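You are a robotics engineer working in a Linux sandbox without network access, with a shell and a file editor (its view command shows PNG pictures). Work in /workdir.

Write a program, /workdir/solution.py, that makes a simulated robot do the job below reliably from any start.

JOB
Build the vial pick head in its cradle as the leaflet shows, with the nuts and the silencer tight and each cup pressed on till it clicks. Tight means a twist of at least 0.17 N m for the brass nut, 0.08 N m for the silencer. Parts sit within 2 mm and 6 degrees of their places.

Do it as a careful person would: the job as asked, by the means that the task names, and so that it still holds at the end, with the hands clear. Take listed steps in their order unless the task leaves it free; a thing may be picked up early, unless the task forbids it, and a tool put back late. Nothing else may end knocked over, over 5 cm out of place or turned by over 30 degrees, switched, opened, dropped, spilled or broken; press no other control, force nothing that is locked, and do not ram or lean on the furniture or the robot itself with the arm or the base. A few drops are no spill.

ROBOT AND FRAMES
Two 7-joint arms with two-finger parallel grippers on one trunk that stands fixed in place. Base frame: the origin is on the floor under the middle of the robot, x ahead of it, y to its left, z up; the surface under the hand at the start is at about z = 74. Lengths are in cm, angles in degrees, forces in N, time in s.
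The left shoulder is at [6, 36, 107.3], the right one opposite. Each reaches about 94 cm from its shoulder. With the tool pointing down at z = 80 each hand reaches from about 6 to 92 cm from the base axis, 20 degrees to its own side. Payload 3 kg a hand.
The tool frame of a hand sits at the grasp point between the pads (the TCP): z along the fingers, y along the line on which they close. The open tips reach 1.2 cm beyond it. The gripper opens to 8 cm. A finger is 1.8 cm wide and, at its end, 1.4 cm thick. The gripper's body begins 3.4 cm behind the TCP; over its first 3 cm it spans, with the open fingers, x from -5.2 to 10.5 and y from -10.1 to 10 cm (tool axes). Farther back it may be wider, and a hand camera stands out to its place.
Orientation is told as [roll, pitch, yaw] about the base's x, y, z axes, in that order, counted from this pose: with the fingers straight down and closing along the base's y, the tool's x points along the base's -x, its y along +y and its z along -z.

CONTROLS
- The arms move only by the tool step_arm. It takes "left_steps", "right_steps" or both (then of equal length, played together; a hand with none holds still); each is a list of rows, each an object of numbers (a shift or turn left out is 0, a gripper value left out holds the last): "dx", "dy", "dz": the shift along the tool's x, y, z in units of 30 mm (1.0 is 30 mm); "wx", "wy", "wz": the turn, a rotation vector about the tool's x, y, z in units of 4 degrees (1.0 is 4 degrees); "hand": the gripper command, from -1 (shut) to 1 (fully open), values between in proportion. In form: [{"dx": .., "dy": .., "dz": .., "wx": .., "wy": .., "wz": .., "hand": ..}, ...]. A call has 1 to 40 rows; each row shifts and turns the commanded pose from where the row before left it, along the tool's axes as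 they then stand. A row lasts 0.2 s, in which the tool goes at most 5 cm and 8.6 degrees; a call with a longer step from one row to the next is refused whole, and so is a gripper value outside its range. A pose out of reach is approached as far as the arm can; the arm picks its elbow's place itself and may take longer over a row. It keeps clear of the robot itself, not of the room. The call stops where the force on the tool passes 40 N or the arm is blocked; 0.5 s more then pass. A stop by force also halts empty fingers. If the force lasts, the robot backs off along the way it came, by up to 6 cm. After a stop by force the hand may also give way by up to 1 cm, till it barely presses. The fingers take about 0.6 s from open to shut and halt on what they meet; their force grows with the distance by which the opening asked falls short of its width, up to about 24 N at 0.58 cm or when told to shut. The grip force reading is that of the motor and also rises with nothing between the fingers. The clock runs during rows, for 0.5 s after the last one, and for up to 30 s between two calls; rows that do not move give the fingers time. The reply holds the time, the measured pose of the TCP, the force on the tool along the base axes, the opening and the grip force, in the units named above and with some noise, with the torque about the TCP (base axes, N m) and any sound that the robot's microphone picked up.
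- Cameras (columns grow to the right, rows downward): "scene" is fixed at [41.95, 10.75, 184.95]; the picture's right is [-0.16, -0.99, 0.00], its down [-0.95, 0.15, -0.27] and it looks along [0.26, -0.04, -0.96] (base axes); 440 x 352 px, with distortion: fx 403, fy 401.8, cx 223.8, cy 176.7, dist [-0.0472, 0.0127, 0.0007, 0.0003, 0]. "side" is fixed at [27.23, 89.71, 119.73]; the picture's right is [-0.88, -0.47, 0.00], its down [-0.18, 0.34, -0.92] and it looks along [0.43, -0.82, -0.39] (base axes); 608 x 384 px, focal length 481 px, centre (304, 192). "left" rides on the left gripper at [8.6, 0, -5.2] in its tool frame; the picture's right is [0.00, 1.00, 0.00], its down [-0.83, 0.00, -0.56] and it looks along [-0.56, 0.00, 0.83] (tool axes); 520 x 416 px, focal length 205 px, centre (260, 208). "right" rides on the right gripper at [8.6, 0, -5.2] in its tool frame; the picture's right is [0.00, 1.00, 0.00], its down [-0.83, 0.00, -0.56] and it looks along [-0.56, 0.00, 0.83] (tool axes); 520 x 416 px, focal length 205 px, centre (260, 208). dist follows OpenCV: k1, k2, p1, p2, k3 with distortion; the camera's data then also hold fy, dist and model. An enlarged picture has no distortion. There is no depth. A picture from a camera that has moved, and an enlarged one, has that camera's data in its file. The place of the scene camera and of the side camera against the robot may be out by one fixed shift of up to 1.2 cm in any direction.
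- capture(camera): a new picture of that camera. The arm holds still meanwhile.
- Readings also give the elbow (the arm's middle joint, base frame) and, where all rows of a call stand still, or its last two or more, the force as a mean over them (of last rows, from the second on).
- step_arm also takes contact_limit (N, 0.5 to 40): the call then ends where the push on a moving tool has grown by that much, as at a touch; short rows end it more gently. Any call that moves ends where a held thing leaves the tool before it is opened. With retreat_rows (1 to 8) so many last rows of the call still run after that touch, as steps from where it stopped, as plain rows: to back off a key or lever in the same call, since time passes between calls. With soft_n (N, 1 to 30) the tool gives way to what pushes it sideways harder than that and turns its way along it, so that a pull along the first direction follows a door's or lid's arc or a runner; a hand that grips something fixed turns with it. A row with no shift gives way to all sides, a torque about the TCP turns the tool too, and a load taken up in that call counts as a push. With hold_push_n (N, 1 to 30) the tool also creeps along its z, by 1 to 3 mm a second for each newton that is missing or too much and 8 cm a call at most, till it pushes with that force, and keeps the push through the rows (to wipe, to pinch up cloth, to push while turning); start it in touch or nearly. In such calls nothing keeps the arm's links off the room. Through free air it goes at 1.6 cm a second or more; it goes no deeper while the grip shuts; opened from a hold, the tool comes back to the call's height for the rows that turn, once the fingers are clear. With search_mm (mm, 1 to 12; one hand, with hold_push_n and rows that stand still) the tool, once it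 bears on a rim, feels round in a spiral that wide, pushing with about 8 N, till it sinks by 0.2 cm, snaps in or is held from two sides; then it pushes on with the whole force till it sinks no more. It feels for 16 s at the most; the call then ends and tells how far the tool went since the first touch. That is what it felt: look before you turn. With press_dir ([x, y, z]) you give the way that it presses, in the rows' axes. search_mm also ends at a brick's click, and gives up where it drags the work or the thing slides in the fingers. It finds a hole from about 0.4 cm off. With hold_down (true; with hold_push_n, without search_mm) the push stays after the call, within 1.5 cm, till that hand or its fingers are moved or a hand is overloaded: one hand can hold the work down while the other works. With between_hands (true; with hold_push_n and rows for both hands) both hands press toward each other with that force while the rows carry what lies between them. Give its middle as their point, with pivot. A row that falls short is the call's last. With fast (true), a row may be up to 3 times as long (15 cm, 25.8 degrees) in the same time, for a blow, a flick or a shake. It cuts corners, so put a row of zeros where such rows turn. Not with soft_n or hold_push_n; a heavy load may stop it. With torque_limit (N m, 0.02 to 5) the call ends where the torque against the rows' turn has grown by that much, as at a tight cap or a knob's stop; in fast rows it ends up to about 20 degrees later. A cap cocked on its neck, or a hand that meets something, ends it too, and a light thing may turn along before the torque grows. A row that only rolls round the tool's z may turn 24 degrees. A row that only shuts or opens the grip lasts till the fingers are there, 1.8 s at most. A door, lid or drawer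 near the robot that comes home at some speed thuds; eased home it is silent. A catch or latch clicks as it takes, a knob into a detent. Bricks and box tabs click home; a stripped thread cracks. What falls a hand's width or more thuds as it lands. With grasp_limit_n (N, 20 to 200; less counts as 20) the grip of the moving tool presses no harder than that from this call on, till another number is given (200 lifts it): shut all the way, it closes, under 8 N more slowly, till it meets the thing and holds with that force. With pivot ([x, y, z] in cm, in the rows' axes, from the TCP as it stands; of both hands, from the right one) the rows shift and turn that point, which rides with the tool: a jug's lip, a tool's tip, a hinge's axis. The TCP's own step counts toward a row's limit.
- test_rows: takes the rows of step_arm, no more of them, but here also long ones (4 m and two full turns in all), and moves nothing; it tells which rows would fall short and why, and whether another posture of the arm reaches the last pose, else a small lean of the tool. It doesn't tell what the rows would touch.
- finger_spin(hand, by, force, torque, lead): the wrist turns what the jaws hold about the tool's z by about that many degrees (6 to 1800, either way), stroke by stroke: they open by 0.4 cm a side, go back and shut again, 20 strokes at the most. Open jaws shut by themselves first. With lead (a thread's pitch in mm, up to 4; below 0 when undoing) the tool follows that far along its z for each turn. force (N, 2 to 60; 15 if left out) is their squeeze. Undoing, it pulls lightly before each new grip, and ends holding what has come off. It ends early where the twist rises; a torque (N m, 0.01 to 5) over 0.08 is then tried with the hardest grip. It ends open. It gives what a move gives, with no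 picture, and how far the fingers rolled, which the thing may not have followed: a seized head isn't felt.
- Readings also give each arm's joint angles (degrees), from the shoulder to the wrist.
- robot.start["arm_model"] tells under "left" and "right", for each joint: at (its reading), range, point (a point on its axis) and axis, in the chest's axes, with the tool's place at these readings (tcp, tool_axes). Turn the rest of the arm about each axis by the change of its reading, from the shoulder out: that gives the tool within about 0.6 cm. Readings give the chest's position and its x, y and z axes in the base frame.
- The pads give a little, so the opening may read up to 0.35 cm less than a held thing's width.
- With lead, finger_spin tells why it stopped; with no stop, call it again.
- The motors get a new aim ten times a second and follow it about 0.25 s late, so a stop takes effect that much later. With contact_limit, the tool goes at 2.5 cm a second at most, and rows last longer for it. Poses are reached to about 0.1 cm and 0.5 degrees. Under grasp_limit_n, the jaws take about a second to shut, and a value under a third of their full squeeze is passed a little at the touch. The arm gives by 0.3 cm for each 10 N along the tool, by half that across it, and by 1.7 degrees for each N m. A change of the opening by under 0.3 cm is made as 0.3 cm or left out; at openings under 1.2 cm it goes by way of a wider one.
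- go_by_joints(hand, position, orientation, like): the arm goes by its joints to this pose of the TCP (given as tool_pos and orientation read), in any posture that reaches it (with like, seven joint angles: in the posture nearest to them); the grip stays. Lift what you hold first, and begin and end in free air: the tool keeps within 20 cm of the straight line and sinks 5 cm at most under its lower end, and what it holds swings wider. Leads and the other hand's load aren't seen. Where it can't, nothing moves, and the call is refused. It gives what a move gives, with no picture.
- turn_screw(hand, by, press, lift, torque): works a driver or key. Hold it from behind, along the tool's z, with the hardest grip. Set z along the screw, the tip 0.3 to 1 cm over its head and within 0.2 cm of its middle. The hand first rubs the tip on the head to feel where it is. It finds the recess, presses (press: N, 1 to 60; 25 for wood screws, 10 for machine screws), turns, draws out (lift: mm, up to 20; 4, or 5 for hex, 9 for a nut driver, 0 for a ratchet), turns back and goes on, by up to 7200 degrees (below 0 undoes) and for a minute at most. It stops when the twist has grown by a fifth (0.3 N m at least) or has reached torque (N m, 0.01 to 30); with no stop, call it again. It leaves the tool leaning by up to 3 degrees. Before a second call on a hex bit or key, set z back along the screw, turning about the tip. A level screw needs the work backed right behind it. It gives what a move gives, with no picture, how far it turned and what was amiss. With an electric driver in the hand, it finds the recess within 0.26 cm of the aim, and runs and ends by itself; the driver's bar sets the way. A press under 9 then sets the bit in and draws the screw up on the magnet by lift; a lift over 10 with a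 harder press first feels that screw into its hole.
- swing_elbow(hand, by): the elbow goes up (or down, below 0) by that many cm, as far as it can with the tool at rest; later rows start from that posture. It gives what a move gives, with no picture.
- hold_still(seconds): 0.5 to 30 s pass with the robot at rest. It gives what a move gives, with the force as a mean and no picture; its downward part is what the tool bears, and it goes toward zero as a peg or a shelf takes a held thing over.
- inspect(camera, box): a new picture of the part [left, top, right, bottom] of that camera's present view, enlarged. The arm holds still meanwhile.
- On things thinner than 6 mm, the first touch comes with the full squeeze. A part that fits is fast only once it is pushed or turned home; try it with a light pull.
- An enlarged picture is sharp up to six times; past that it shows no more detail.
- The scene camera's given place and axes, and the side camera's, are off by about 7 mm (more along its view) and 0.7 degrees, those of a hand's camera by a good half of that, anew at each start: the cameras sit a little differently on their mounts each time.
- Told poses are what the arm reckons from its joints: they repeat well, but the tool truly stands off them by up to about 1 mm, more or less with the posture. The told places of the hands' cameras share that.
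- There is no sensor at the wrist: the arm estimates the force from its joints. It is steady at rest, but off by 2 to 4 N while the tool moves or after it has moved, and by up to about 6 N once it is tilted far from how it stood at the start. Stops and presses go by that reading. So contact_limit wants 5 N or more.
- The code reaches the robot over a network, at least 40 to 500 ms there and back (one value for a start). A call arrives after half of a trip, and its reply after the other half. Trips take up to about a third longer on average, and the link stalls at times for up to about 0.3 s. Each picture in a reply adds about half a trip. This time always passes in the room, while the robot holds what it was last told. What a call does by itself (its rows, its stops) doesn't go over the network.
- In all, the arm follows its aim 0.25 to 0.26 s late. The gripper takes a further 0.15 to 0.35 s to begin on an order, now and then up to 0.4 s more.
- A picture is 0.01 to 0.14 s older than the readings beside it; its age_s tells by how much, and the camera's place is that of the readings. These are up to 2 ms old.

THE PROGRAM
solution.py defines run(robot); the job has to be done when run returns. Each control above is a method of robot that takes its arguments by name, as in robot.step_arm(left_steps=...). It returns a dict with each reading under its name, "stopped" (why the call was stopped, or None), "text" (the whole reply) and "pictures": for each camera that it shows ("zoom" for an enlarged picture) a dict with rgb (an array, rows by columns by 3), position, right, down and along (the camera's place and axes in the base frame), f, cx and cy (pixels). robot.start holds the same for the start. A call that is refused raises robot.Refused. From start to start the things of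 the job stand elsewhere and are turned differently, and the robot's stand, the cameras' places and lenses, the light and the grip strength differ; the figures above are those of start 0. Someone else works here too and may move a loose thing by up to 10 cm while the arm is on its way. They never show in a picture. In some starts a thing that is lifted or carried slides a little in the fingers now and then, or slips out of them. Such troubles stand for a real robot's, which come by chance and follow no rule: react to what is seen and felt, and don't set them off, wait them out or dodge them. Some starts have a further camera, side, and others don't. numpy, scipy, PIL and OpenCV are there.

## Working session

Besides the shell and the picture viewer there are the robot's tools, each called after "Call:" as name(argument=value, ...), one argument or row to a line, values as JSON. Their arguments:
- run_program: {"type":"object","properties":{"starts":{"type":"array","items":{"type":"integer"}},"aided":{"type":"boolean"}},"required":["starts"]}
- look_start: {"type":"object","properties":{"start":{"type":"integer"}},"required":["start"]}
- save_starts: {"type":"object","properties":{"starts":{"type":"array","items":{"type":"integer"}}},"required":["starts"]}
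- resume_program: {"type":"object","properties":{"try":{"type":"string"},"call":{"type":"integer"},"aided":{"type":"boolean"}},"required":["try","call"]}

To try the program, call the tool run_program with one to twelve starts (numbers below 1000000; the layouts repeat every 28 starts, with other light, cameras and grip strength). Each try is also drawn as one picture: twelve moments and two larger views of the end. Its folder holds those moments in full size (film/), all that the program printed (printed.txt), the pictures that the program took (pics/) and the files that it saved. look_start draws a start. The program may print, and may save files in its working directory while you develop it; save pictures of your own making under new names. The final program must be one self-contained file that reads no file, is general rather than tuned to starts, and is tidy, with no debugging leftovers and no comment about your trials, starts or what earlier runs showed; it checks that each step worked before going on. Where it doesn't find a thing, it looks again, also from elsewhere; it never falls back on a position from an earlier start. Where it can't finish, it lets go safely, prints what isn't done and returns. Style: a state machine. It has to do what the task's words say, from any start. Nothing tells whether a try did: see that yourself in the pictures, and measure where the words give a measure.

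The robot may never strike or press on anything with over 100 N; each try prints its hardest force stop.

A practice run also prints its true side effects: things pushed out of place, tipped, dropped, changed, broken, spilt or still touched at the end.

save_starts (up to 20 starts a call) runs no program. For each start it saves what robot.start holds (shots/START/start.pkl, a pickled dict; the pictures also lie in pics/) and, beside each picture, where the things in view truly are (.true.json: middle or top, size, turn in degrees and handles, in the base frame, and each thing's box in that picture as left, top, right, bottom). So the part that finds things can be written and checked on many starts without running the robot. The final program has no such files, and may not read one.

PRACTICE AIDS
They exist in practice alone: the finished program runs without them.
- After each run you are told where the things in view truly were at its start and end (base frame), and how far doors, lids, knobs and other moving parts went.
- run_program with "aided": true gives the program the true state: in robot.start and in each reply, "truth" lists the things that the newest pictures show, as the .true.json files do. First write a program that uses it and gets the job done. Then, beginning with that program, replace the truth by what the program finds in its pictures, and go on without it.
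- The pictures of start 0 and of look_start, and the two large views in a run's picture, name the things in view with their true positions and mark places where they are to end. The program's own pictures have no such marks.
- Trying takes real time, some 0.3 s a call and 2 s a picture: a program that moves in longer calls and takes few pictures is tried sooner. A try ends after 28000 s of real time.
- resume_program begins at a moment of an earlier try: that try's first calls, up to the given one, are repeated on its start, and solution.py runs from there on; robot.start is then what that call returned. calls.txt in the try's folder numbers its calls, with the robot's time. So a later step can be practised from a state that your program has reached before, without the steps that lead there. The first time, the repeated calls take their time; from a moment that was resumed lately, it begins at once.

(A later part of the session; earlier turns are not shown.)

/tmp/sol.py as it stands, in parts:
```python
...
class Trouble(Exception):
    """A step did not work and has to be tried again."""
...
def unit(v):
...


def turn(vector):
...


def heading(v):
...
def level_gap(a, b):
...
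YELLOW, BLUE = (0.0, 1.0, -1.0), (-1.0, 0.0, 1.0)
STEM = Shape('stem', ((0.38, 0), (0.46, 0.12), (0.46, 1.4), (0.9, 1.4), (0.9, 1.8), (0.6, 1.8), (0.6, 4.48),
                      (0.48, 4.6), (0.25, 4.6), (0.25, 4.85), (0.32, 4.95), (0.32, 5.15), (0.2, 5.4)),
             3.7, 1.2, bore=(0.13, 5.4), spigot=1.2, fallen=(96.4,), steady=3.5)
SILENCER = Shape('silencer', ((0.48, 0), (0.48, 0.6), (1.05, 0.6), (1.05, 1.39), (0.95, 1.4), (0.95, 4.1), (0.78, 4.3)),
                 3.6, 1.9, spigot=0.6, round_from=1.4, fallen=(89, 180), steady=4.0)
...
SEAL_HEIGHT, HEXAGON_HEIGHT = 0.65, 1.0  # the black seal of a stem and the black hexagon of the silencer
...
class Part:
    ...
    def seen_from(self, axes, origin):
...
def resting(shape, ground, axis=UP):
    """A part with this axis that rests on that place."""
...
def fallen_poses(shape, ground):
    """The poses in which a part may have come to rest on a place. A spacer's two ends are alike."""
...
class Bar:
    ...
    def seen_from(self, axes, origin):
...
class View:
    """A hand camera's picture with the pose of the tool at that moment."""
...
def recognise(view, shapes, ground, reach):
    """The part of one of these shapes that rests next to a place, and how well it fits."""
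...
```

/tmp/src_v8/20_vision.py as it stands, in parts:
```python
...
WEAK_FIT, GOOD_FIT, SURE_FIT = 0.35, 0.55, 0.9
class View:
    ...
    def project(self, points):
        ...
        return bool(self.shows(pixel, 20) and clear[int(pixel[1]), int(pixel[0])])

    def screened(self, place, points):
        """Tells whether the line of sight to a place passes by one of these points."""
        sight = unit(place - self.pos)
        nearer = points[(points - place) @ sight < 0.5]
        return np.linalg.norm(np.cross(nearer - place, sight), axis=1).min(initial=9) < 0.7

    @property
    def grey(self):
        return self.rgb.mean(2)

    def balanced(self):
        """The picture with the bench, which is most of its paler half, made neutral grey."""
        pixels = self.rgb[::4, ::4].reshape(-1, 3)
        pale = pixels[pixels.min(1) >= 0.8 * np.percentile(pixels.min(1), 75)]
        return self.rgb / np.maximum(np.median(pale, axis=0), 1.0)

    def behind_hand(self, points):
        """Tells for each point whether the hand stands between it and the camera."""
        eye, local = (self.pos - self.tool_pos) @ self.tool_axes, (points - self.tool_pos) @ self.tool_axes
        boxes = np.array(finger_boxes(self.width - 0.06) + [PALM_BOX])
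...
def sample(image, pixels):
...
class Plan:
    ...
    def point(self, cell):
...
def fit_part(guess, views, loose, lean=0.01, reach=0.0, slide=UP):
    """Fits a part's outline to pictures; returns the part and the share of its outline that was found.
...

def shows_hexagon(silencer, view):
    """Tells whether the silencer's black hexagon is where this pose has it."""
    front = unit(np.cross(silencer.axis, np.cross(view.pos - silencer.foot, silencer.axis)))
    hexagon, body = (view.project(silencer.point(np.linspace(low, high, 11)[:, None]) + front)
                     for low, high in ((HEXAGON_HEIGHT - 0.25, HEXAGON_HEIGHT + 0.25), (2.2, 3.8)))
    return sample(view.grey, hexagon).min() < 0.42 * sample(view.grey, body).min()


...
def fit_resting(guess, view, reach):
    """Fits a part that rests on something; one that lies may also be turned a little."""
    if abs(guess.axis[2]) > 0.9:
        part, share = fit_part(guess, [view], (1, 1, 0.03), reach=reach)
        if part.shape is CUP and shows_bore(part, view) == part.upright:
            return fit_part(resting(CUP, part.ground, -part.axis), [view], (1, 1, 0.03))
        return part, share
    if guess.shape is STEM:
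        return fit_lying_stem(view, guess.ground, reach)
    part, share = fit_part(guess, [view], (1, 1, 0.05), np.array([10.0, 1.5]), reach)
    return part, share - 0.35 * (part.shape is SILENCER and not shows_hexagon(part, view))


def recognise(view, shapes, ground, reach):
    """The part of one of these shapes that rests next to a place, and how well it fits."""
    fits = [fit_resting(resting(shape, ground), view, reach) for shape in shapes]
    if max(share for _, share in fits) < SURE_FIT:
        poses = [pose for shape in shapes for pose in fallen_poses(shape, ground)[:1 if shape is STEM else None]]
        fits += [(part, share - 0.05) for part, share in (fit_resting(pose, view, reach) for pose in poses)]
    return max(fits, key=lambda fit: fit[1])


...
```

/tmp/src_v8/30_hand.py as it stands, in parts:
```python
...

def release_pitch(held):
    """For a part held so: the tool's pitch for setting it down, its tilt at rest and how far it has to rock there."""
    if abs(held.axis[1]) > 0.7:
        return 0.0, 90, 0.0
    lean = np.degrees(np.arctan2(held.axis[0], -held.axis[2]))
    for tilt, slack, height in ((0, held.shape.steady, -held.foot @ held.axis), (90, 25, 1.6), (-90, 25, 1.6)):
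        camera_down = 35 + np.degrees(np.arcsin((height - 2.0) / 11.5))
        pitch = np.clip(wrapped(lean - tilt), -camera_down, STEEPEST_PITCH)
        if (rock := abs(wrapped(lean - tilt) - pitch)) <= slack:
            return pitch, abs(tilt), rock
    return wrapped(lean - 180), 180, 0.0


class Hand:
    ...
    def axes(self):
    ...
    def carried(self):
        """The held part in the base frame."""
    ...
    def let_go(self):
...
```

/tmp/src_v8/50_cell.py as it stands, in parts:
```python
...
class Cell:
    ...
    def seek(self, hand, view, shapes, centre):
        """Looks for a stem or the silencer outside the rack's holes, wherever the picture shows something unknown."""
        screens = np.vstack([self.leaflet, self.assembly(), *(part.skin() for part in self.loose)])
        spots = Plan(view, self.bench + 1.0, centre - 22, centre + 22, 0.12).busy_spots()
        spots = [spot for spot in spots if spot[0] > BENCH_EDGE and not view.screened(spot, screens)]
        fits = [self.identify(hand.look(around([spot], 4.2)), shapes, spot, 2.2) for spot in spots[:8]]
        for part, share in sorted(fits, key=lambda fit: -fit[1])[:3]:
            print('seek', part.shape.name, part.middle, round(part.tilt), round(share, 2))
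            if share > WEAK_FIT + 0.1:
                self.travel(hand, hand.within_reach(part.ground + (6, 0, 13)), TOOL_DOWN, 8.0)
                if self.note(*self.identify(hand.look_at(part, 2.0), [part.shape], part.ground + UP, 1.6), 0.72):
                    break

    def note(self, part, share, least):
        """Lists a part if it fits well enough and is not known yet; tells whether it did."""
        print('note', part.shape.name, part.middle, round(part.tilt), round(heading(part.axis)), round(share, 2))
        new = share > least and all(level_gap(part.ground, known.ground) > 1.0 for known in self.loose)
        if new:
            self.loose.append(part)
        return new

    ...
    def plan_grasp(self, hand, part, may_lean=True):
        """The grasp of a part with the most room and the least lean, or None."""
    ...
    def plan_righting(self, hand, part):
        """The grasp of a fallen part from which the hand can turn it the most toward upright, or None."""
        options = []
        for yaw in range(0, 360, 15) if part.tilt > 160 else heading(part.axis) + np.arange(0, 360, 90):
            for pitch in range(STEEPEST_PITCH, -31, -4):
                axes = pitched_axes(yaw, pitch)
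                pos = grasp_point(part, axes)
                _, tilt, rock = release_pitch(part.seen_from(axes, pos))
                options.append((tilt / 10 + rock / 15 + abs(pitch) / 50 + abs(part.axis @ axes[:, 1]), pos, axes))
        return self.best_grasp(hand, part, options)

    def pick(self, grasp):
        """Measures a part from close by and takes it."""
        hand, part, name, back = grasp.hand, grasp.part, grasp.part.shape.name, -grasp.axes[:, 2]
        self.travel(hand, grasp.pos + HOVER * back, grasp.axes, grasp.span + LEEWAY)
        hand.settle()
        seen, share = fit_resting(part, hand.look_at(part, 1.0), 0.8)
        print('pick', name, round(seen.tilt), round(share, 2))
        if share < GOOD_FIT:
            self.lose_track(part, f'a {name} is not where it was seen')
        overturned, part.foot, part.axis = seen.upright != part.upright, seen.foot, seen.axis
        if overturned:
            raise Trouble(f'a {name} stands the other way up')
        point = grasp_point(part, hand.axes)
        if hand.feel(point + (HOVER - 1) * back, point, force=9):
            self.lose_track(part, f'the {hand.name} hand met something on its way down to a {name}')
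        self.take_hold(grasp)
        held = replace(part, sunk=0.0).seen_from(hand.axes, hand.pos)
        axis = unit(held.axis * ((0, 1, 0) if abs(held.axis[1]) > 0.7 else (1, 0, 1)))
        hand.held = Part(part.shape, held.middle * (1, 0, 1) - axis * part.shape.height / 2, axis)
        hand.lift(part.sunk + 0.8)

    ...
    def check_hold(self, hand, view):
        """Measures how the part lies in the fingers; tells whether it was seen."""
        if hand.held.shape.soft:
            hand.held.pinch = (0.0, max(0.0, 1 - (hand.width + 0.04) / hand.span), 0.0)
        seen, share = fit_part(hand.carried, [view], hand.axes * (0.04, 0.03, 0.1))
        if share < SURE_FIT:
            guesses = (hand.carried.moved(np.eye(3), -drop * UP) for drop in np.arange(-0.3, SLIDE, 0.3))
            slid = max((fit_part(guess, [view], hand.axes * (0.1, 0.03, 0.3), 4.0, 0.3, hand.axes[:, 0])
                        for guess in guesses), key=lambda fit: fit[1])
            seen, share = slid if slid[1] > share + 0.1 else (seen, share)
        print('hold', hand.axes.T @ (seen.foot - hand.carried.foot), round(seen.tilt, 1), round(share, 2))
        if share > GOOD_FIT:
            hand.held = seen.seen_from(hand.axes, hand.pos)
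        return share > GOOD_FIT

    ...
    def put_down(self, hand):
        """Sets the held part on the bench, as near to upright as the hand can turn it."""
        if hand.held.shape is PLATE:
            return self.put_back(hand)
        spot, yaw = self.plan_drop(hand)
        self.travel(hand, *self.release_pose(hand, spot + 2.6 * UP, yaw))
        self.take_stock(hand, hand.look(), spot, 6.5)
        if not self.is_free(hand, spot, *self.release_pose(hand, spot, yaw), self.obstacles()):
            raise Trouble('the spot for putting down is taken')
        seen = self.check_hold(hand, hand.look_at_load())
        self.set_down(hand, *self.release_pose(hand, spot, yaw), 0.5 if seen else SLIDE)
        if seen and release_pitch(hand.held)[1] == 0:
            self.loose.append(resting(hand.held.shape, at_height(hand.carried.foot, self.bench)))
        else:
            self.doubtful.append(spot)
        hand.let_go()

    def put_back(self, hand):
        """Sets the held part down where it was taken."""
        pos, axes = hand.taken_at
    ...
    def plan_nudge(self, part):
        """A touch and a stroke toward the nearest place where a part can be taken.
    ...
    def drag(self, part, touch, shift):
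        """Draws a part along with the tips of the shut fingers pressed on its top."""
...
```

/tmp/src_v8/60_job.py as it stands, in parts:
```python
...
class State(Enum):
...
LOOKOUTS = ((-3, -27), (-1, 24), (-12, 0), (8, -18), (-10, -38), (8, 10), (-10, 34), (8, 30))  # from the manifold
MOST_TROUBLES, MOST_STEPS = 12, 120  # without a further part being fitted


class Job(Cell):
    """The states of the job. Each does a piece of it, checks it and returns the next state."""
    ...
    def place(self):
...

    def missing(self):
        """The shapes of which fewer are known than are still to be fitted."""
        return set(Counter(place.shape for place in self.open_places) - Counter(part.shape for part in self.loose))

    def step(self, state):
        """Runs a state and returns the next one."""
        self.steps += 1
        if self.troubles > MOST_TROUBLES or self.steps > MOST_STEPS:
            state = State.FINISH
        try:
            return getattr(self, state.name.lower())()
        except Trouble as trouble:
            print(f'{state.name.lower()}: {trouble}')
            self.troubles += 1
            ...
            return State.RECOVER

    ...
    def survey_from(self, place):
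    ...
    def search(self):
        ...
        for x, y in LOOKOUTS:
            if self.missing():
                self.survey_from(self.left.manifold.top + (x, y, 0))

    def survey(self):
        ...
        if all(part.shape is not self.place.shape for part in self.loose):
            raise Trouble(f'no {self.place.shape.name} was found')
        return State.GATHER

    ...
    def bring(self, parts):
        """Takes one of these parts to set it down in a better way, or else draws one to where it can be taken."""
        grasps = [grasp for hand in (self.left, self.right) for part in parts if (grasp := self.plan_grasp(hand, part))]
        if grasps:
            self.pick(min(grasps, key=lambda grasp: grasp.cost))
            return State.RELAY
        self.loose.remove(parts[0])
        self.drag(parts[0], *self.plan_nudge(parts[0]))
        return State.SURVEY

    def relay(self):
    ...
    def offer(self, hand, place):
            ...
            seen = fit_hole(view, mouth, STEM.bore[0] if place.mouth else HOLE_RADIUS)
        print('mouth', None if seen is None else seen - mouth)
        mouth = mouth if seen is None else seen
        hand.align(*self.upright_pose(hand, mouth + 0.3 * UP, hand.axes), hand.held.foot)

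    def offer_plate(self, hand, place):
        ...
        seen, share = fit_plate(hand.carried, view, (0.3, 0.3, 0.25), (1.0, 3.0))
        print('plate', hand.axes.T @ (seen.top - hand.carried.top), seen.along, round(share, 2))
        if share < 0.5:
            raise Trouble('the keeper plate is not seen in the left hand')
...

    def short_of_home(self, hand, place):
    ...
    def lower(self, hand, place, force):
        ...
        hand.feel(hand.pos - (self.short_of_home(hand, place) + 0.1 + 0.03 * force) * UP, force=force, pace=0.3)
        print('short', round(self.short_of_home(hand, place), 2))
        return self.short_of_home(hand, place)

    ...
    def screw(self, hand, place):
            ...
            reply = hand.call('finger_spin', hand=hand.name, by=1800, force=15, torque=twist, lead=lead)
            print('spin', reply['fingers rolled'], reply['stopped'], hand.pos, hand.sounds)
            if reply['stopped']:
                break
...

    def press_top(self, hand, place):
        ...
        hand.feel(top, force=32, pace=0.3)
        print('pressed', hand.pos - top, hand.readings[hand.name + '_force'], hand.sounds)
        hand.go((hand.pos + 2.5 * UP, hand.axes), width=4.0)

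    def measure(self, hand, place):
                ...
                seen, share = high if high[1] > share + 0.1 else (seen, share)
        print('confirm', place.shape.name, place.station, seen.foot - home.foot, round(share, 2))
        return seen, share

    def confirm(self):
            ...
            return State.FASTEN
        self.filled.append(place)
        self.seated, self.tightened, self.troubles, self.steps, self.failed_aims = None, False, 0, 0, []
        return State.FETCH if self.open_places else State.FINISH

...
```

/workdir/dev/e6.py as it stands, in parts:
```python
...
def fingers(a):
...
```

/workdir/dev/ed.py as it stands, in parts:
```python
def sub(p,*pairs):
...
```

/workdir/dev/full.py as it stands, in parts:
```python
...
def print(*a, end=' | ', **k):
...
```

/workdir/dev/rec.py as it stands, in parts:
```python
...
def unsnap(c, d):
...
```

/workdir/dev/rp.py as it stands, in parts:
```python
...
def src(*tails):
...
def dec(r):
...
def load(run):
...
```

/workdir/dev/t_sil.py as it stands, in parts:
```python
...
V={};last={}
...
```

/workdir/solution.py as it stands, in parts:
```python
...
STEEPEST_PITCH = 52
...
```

View /workdir/dev/m.png

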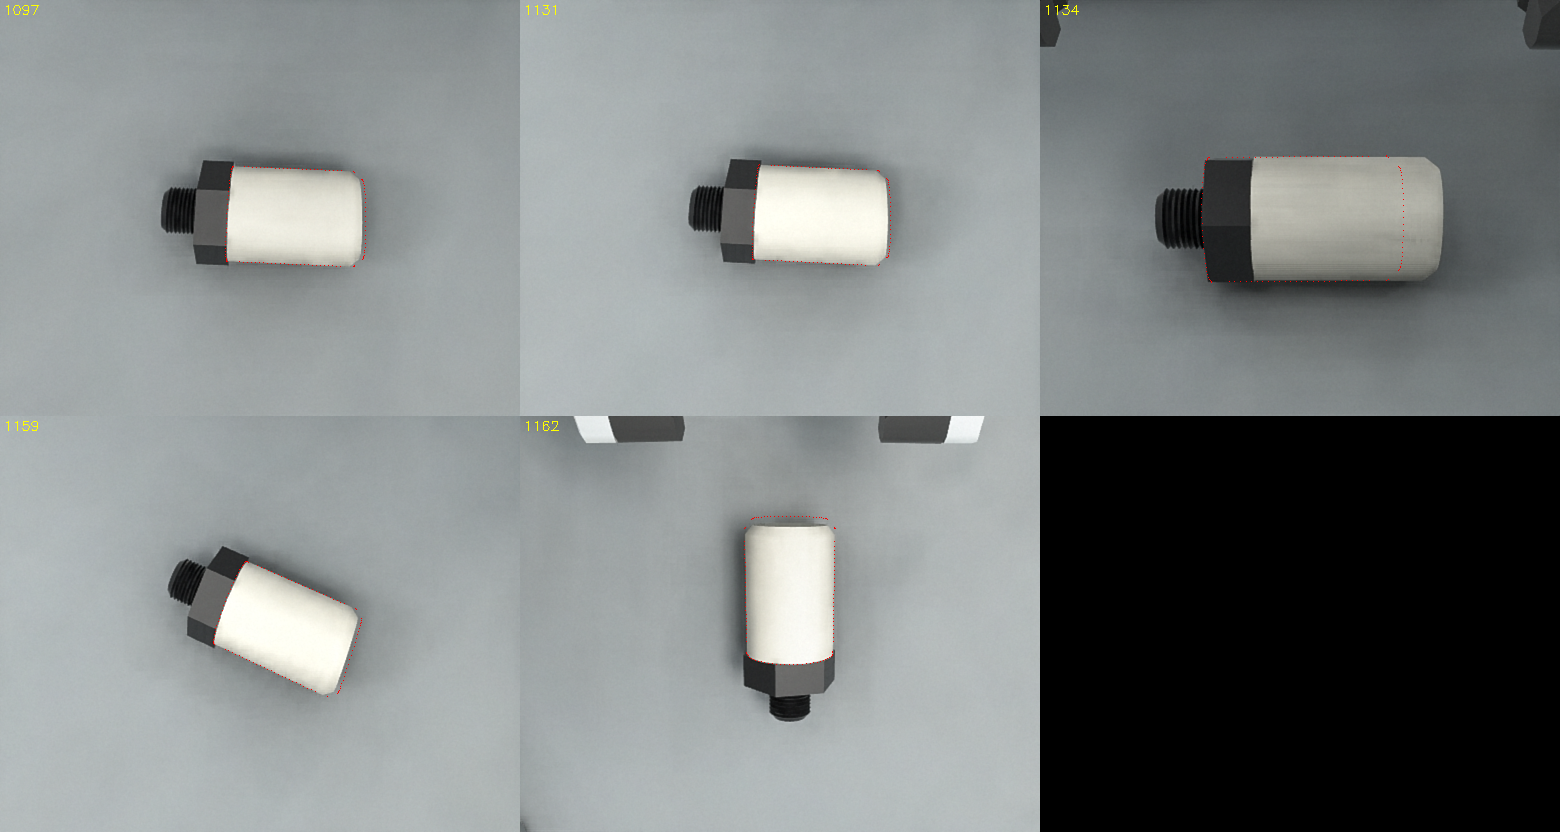

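```bash
cd /workdir/dev; cp -r src /tmp/src_v8b; cat > /tmp/e1.py <<'E'
from ed import sub
sub('20_vision.py',
('''def shows_hexagon(silencer, view):
    """Tells whether the silencer's black hexagon is where this pose has it."""
    front = unit(np.cross(silencer.axis, np.cross(view.pos - silencer.foot, silencer.axis)))
    hexagon, body = (view.project(silencer.point(np.linspace(low, high, 11)[:, None]) + front)
                     for low, high in ((HEXAGON_HEIGHT - 0.25, HEXAGON_HEIGHT + 0.25), (2.2, 3.8)))
    return sample(view.grey, hexagon).min() < 0.42 * sample(view.grey, body).min()
''','''def shows_silencer(silencer, view):
    """Tells whether a black hexagon and an even, cream body are where this pose has them."""
    front = unit(np.cross(silencer.axis, np.cross(view.pos - silencer.foot, silencer.axis)))
    spokes = np.array([turn(angle * silencer.axis) @ front for angle in range(-40, 41, 10)])
    image = np.moveaxis(view.balanced(), 2, 0)

    def colours(low, high):
        points = silencer.point(np.linspace(low, high, 7)[:, None, None]) + 0.97 * spokes
        return np.array([sample(layer, view.project(points)).ravel() for layer in image]).T

    hexagon, body = colours(HEXAGON_HEIGHT - 0.2, HEXAGON_HEIGHT + 0.2), colours(1.7, 3.8)
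    cream = np.median(body @ YELLOW / body.mean(1))
    return 0.02 < cream < 0.3 and np.median(hexagon) < 0.55 * np.percentile(body.mean(1), 10)
'''),
('''    part, share = fit_part(guess, [view], (1, 1, 0.05), np.array([10.0, 1.5]), reach)
    return part, share - 0.35 * (part.shape is SILENCER and not shows_hexagon(part, view))
''','''    return fit_part(guess, [view], (1, 1, 0.05), np.array([10.0, 1.5]), reach)
'''),
('''    fits = [fit_resting(resting(shape, ground), view, reach) for shape in shapes]
    if max(share for _, share in fits) < SURE_FIT:
        poses = [pose for shape in shapes for pose in fallen_poses(shape, ground)[:1 if shape is STEM else None]]
        fits += [(part, share - 0.05) for part, share in (fit_resting(pose, view, reach) for pose in poses)]
    return max(fits, key=lambda fit: fit[1])
''','''    def fit(pose, handicap):
        part, share = fit_resting(pose, view, reach)
        if part.shape is SILENCER:
            share += 0.15 if shows_silencer(part, view) else -0.45
        return part, share - handicap

    fits = [fit(resting(shape, ground), 0.0) for shape in shapes]
    if max(share for _, share in fits) < SURE_FIT:
        fits += [fit(pose, 0.05) for shape in shapes
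                 for pose in fallen_poses(shape, ground)[:1 if shape is STEM else None]]
    return max(fits, key=lambda fit: fit[1])
'''))
sub('30_hand.py',
('''def release_pitch(held):
    """For a part held so: the tool's pitch for setting it down, its tilt at rest and how far it has to rock there."""
''','''def release_pitch(held, trust=1.0):
    """For a part held so: the tool's pitch for setting it down, its tilt at rest and how far it has to rock there.

    The part is trusted to rock by that share of what it can.
    """
'''),
("pitch)) <= slack:","pitch)) <= trust * slack:"))
sub('50_cell.py',
("release_pitch(part.seen_from(axes, pos))","release_pitch(part.seen_from(axes, pos), 0.72)"),
('''        else:
            self.doubtful.append(spot)
        hand.let_go()
''','''        else:
            self.doubtful.append(spot)
            self.failed_aims.append(self.aim)
        hand.let_go()
'''),
("""            print('seek', part.shape.name, part.middle, round(part.tilt), round(share, 2))
""",""),
("""        print('note', part.shape.name, part.middle, round(part.tilt), round(heading(part.axis)), round(share, 2))
""",""),
("""        print('pick', name, round(seen.tilt), round(share, 2))
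""",""),
("""        print('hold', hand.axes.T @ (seen.foot - hand.carried.foot), round(seen.tilt, 1), round(share, 2))
""",""))
sub('60_job.py',
("MOST_TROUBLES, MOST_STEPS = 12, 120  # without a further part being fitted\n",
 "MOST_TROUBLES, MOST_STEPS = 12, 120  # without a further part being fitted\nLONGEST_TIME = 3300\n"),
("""        if self.troubles > MOST_TROUBLES or self.steps > MOST_STEPS:
            state = State.FINISH
""","""        if self.troubles > MOST_TROUBLES or self.steps > MOST_STEPS or self.out_of_time:
            state = State.FINISH
"""),
('''    def missing(self):
''','''    @property
    def out_of_time(self):
        return self.left.readings['time_s'] > LONGEST_TIME

    def missing(self):
'''),
("            if self.missing():\n                self.survey_from(self.left","            if self.missing() and not self.out_of_time:\n                self.survey_from(self.left"),
("""            raise Trouble(f'no {self.place.shape.name} was found')
""","""            self.troubles += MOST_TROUBLES // 2
            raise Trouble(f'no {self.place.shape.name} was found')
"""),
('''        """Takes one of these parts to set it down in a better way, or else draws one to where it can be taken."""
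        grasps = [grasp for hand in (self.left, self.right) for part in parts if (grasp := self.plan_grasp(hand, part))]
        if grasps:
            self.pick(min(grasps, key=lambda grasp: grasp.cost))
            return State.RELAY
        self.loose.remove(parts[0])
        self.drag(parts[0], *self.plan_nudge(parts[0]))
        return State.SURVEY
''','''        """Takes one of these parts to set it down in a better way; else draws one out, or clears the room for that."""
        grasp = self.easiest_grasp(parts)
        if grasp is None:
            part = parts[0]
            self.loose.remove(part)
            touch, stroke = self.plan_nudge(part)
            grasp = None if touch else self.plan_clearing(part)
            if grasp is None:
                self.drag(part, touch, stroke)
                return State.SURVEY
        self.pick(grasp)
        return State.RELAY
'''),
("""        print('mouth', None if seen is None else seen - mouth)
""",""),
("""        print('plate', hand.axes.T @ (seen.top - hand.carried.top), seen.along, round(share, 2))
""",""),
("""        print('short', round(self.short_of_home(hand, place), 2))
""",""),
("""            print('spin', reply['fingers rolled'], reply['stopped'], hand.pos, hand.sounds)
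""",""),
("""        print('pressed', hand.pos - top, hand.readings[hand.name + '_force'], hand.sounds)
""",""),
("""        print('confirm', place.shape.name, place.station, seen.foot - home.foot, round(share, 2))
""",""),
("""        self.filled.append(place)
""","""        print(f'fitted: {place.shape.name} at {place.station:+} cm')
        self.filled.append(place)
"""))
sub('50_cell.py',
('''    def pick(self, grasp):
''','''    def easiest_grasp(self, parts):
        """The easiest grasp of any of these parts by either hand, or None."""
        grasps = (self.plan_grasp(hand, part) for hand in (self.left, self.right) for part in parts)
        return min(filter(None, grasps), key=lambda grasp: grasp.cost, default=None)

    def plan_clearing(self, part):
        """The grasp of the nearest small part that hems this one in, or None. With a grasp, this one is listed again."""
        neighbours = sorted((other for other in self.loose if other.shape.tint),
                            key=lambda other: level_gap(other.ground, part.ground))
        self.loose.append(part)
        for other in neighbours:
            if level_gap(other.ground, part.ground) < 8 and (grasp := self.easiest_grasp([other])):
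                return grasp
        self.loose.remove(part)
        return None

    def pick(self, grasp):
'''))
E
PYTHONPATH=. python3 /tmp/e1.py; cat > t_clr.py <<'E'
from rp import *
import time
S=src('/workdir/dev/rec.py')
def job(run,sn):
    f=open(f'/workdir/runs/{run}/rec.pkl','rb');st=dec(pickle.load(f)[2])
    j=S.Job(types.SimpleNamespace(start=st));S.unsnap(j,pickle.load(open(glob.glob(f'/workdir/runs/{run}/snap_{sn}.pkl')[0],'rb')));return j
def show(g): return g and (g.hand.name,g.part.shape.name,g.part.middle,round(g.cost,1),np.round(S.release_pitch(g.part.seen_from(g.axes,g.pos)),1))
j=job('032_start5','108_gather')
nut=[p for p in j.loose if p.shape is S.NUT and not p.upright][0]
for k in range(5):
    t=time.time();g=j.easiest_grasp([nut]);print('grasp',show(g))
    if g:break
    j.loose.remove(nut);touch,st=j.plan_nudge(nut);print('nudge',touch and touch.hand.name,st)
    if touch:break
    g=j.plan_clearing(nut);print('clear',show(g),round(time.time()-t,1))
    if not g:break
    j.loose.remove(g.part)
for run,sn in(('032_start0','142_gather'),('032_start0','177_gather'),('032_start2','1023_gather'),('032_start2','1006_gather')):
    j=job(run,sn);print(sn,show(j.easiest_grasp([p for p in j.loose if p.shape is S.NUT and not p.upright])))
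for run,sn,sh in(('032_start2','377_fetch',S.STEM),('032_start2','411_fetch',S.STEM),('032_start2','299_fetch',S.STEM),('032_start0','498_fetch',S.STEM),('032_start2','1159_fetch',S.SILENCER),('032_start2','910_fetch',S.CUP),('032_start2','959_fetch',S.CUP)):
    j=job(run,sn);print(sn,show(j.easiest_grasp([p for p in j.loose if p.shape is sh and not p.upright])))
E
timeout 250 python3 t_clr.py
```

```text
grasp None
nudge None None
clear ('right', 'cup', array([67.85, -4.37, 75.02]), np.float64(0.1), array([0., 0., 0.])) 0.6
grasp None
nudge left [-3.57 -1.79  0.  ]
142_gather ('left', 'nut', array([61.92, 18.3 , 75.07]), np.float64(3.9), array([-33.7,   0. ,   8.6]))
177_gather ('left', 'nut', array([61.97, 18.84, 75.07]), np.float64(4.6), array([-33.7,   0. ,   8.6]))
1023_gather ('left', 'nut', array([64.18,  7.99, 75.11]), np.float64(10.0), array([ 0., 90.,  0.]))
1006_gather ('left', 'nut', array([64.85,  8.66, 75.11]), np.float64(9.0), array([-0.7, 90. ,  0. ]))
377_fetch ('left', 'stem', array([64.53, 28.22, 74.8 ]), np.float64(12.5), array([ 6.3, 90. ,  0. ]))
411_fetch ('left', 'stem', array([63.17, 16.48, 74.8 ]), np.float64(6.7), array([-43. ,   0. ,   1.7]))
299_fetch ('left', 'stem', array([67.24, 24.52, 74.79]), np.float64(6.7), array([-43. ,   0. ,   1.4]))
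498_fetch ('left', 'stem', array([61.12, 13.08, 74.76]), np.float64(6.7), array([-43. ,   0. ,   1.4]))
1159_fetch ('left', 'silencer', array([63.57, 16.89, 75.08]), np.float64(5.3), array([-41.1,   0. ,   0. ]))
910_fetch ('left', 'cup', array([61.78, 16.88, 74.8 ]), np.float64(9.0), array([-1., 90.,  0.]))
959_fetch ('left', 'cup', array([60.55, 13.41, 74.79]), np.float64(7.0), array([-33. ,   0. ,  13.2]))
```

```bash
cd /workdir/dev; cat > t_sil3.py <<'E'
from t_sil import *
def stats(silencer,view):
    front = S.unit(np.cross(silencer.axis, np.cross(view.pos - silencer.foot, silencer.axis)))
    spokes = np.array([S.turn(angle * silencer.axis) @ front for angle in range(-40, 41, 10)])
    image = np.moveaxis(view.balanced(), 2, 0)
    def colours(low, high):
        points = silencer.point(np.linspace(low, high, 7)[:, None, None]) + 0.97 * spokes
        return np.array([S.sample(layer, view.project(points)).ravel() for layer in image]).T
    hexagon, body = colours(0.8,1.2), colours(1.7, 3.8)
    return np.round([np.median(body @ S.YELLOW / body.mean(1)), np.median(hexagon)/np.percentile(body.mean(1), 10)],3)
for i,g in ((1097,(64.9,19.6)),(1134,(64.9,19.6)),(1159,(63.6,16.95)),(1162,(63.6,16.95)),(1099,(74.1,20.5)),(1113,(63.1,7.6)),(1115,(73.9,-5.1))):
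    t=time.time();p,sh=S.recognise(V[i],[S.SILENCER],np.array([*g,74.0]),1.6)
    print(i,p.middle,round(p.tilt),round(S.heading(p.axis)),round(sh,2),stats(p,V[i]),round(time.time()-t,1))
# standing silencers as the hands pick them from the bench, under several lights
for run in sorted(glob.glob('/workdir/runs/03[01]_start*')):
    log=open(run+'/log.txt').read()
    import re
    m=re.findall(r'\[(\d+) \d+s fetch\] pick silencer 0 [\d.]+ \| \[(\d+) \d+s insert',log)
    if not m: continue
    a,b=map(int,m[-1]);sn=pickle.load(open(glob.glob(f'{run}/snap_{a}_fetch.pkl')[0],'rb'))
    f=open(run+'/rec.pkl','rb');last={}
    for i in range(b):
        n,k,r=pickle.load(f)
        if isinstance(r,dict):last.update(r)
        if i>a and n=='inspect':
            v=S.View(list(dec(r)['pictures'].values())[0],last['right_tool_pos'],np.array(sn['right']['mount'][1]),last['right_gripper_width']);break
    foot=[np.array(p[1]['foot'][1]) for p in sn['loose'] if p[1].get('shape')==('Shape','SILENCER')][0]
    p,sh=S.fit_resting(S.resting(S.SILENCER,foot),v,0.8);print(run[-11:],round(sh,2),stats(p,v),S.shows_silencer(p,v),end='; ')
E
timeout 280 python3 t_sil3.py
```

```text
1097 [64.88 19.59 75.05] 90 -92 0.99 [0.06 0.42] 4.0
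1134 [64.81 19.59 75.06] 89 -92 0.87 [0.07 0.31] 4.1
1159 [63.58 16.9  75.05] 89 -112 0.82 [0.06 0.45] 4.2
1162 [63.55 16.86 75.07] 89 -112 0.96 [0.04 0.48] 4.0
1099 [73.04 21.9  75.06] 89 90 0.04 [0.01 1.  ] 4.1
1113 [63.54  7.74 76.15] 0 137 0.19 [0.61 1.37] 4.1
1115 [72.96 -4.04 75.06] 89 -90 0.11 [0.01 1.57] 4.0
/030_start1 0.96 [0.05 0.24] True; 030_start10 1.0 [0.05 0.24] True; 030_start12 1.0 [0.06 0.24] True; /030_start3 0.99 [0.05 0.26] True; /030_start5 1.0 [0.06 0.24] True; 031_start13 0.98 [0.05 0.25] True; 031_start28 1.0 [0.06 0.27] True; 031_start32 0.99 [0.06 0.25] True; 031_start38 0.99 [0.07 0.22] True; 031_start41 0.98 [0.06 0.25] True; 
```

```bash
cd /workdir/dev; cat > /tmp/e2.py <<'E'
from ed import sub
sub('20_vision.py',("np.median(hexagon) < 0.55 *","np.median(hexagon) < 0.65 *"))
sub('30_hand.py',
('''def release_pitch(held, trust=1.0):''','''def release_pitch(held, wary=False):'''),
('''    The part is trusted to rock by that share of what it can.
''','''    A wary answer leaves a margin for the part sitting a little differently in the fingers.
'''),
("pitch)) <= trust * slack:","pitch)) <= slack - wary * min(2.5, 0.28 * slack):"))
sub('50_cell.py',
("release_pitch(part.seen_from(axes, pos), 0.72)","release_pitch(part.seen_from(axes, pos), wary=True)"),
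("range(STEEPEST_PITCH, -31, -4)","range(STEEPEST_PITCH, -31, -2)"))
E
PYTHONPATH=. python3 /tmp/e2.py; timeout 250 python3 t_clr.py; cd ..; dev/build.sh; awk 'length>120{print FILENAME": "FNR": "length}' dev/src/*.py; python3 -m pyflakes solution.py 2>&1 | head; python3 - <<'E'
import re
s=open('/workdir/solution.py').read()
names=set(re.findall(r'^\s*def (\w+)',s,re.M))|set(re.findall(r'\b[A-Z][A-Z_]{2,}\b',s))
print('once:',[n for n in sorted(names) if len(re.findall(r'\b'+n+r'\b',s))==1])
print([l.strip() for l in s.splitlines() if 'print(' in l])
print([l.strip() for l in s.splitlines() if '#' in l and not l.strip().startswith('# --')])
E
```

```text
grasp None
nudge None None
clear ('right', 'cup', array([67.85, -4.37, 75.02]), np.float64(0.1), array([0., 0., 0.])) 0.7
grasp None
nudge left [-3.57 -1.79  0.  ]
142_gather ('left', 'nut', array([61.92, 18.3 , 75.07]), np.float64(3.9), array([-33.7,   0. ,   8.6]))
177_gather ('left', 'nut', array([61.97, 18.84, 75.07]), np.float64(4.6), array([-33.7,   0. ,   8.6]))
1023_gather ('left', 'nut', array([64.18,  7.99, 75.11]), np.float64(10.0), array([ 0., 90.,  0.]))
1006_gather ('left', 'nut', array([64.85,  8.66, 75.11]), np.float64(9.0), array([-0.7, 90. ,  0. ]))
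377_fetch ('left', 'stem', array([64.53, 28.22, 74.8 ]), np.float64(12.3), array([ 4.3, 90. ,  0. ]))
411_fetch ('left', 'stem', array([63.17, 16.48, 74.8 ]), np.float64(6.7), array([-43. ,   0. ,   1.7]))
299_fetch ('left', 'stem', array([67.24, 24.52, 74.79]), np.float64(6.7), array([-43. ,   0. ,   1.4]))
498_fetch ('left', 'stem', array([61.12, 13.08, 74.76]), np.float64(6.7), array([-43. ,   0. ,   1.4]))
1159_fetch ('left', 'silencer', array([63.57, 16.89, 75.08]), np.float64(5.3), array([-43. ,   0. ,   0.1]))
910_fetch ('left', 'cup', array([61.78, 16.88, 74.8 ]), np.float64(6.5), array([-32.9,   0. ,  16.1]))
959_fetch ('left', 'cup', array([60.55, 13.41, 74.79]), np.float64(4.3), array([-33. ,   0. ,  17.2]))
2040 solution.py
dev/src/50_cell.py: 241: 121
python3.13: No module named pyflakes
once: ['INTER_LINEAR', 'INTER_NEAREST', 'MORPH_BLACKHAT', 'MORPH_ELLIPSE', 'MORPH_OPEN', 'RETR_EXTERNAL', 'calibrate', 'confirm', 'fasten', 'fetch', 'finish', 'gather', 'insert', 'recover', 'relay', 'run', 'survey']
["print(f'{state.name.lower()}: {trouble}')", "print(f'fitted: {place.shape.name} at {place.station:+} cm')", "print(f'not done: {count} x {name}')", "print(f'note: {remark}')", "print(f'{len(self.filled)} of {len(PLACES)} parts are fitted.')"]
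['# The robot.', '# The manifold: distances along it from its middle hole toward the port, heights over its top.', '# The keeper plate, the rack and the leaflet.', 'SEAL_HEIGHT, HEXAGON_HEIGHT = 0.65, 1.0  # the black seal of a stem and the black hexagon of the silencer', 'HOVER, LEEWAY = 4.5, 1.2  # how far from a part the hand stops to look, and how much wider than it the jaws open', 'SLIDE = 2.2  # how far a part may slide down in the fingers and still be held', '# Views of the manifold: station, height, way back toward the shoulder, turn of the last joint, outward lean.', '# The places in the order of the leaflet.', 'THREADS = {NUT: (1.0, 0.25), SILENCER: (0.907, 0.13)}  # pitch in mm, twist to tighten to', 'LOOKOUTS = ((-3, -27), (-1, 24), (-12, 0), (8, -18), (-10, -38), (8, 10), (-10, 34), (8, 30))  # from the manifold', 'MOST_TROUBLES, MOST_STEPS = 12, 120  # without a further part being fitted', 'self.seated = None  # the part that has been left at the present place, till it is confirmed', 'share += 0.15  # the stems hide some of its edges']
```

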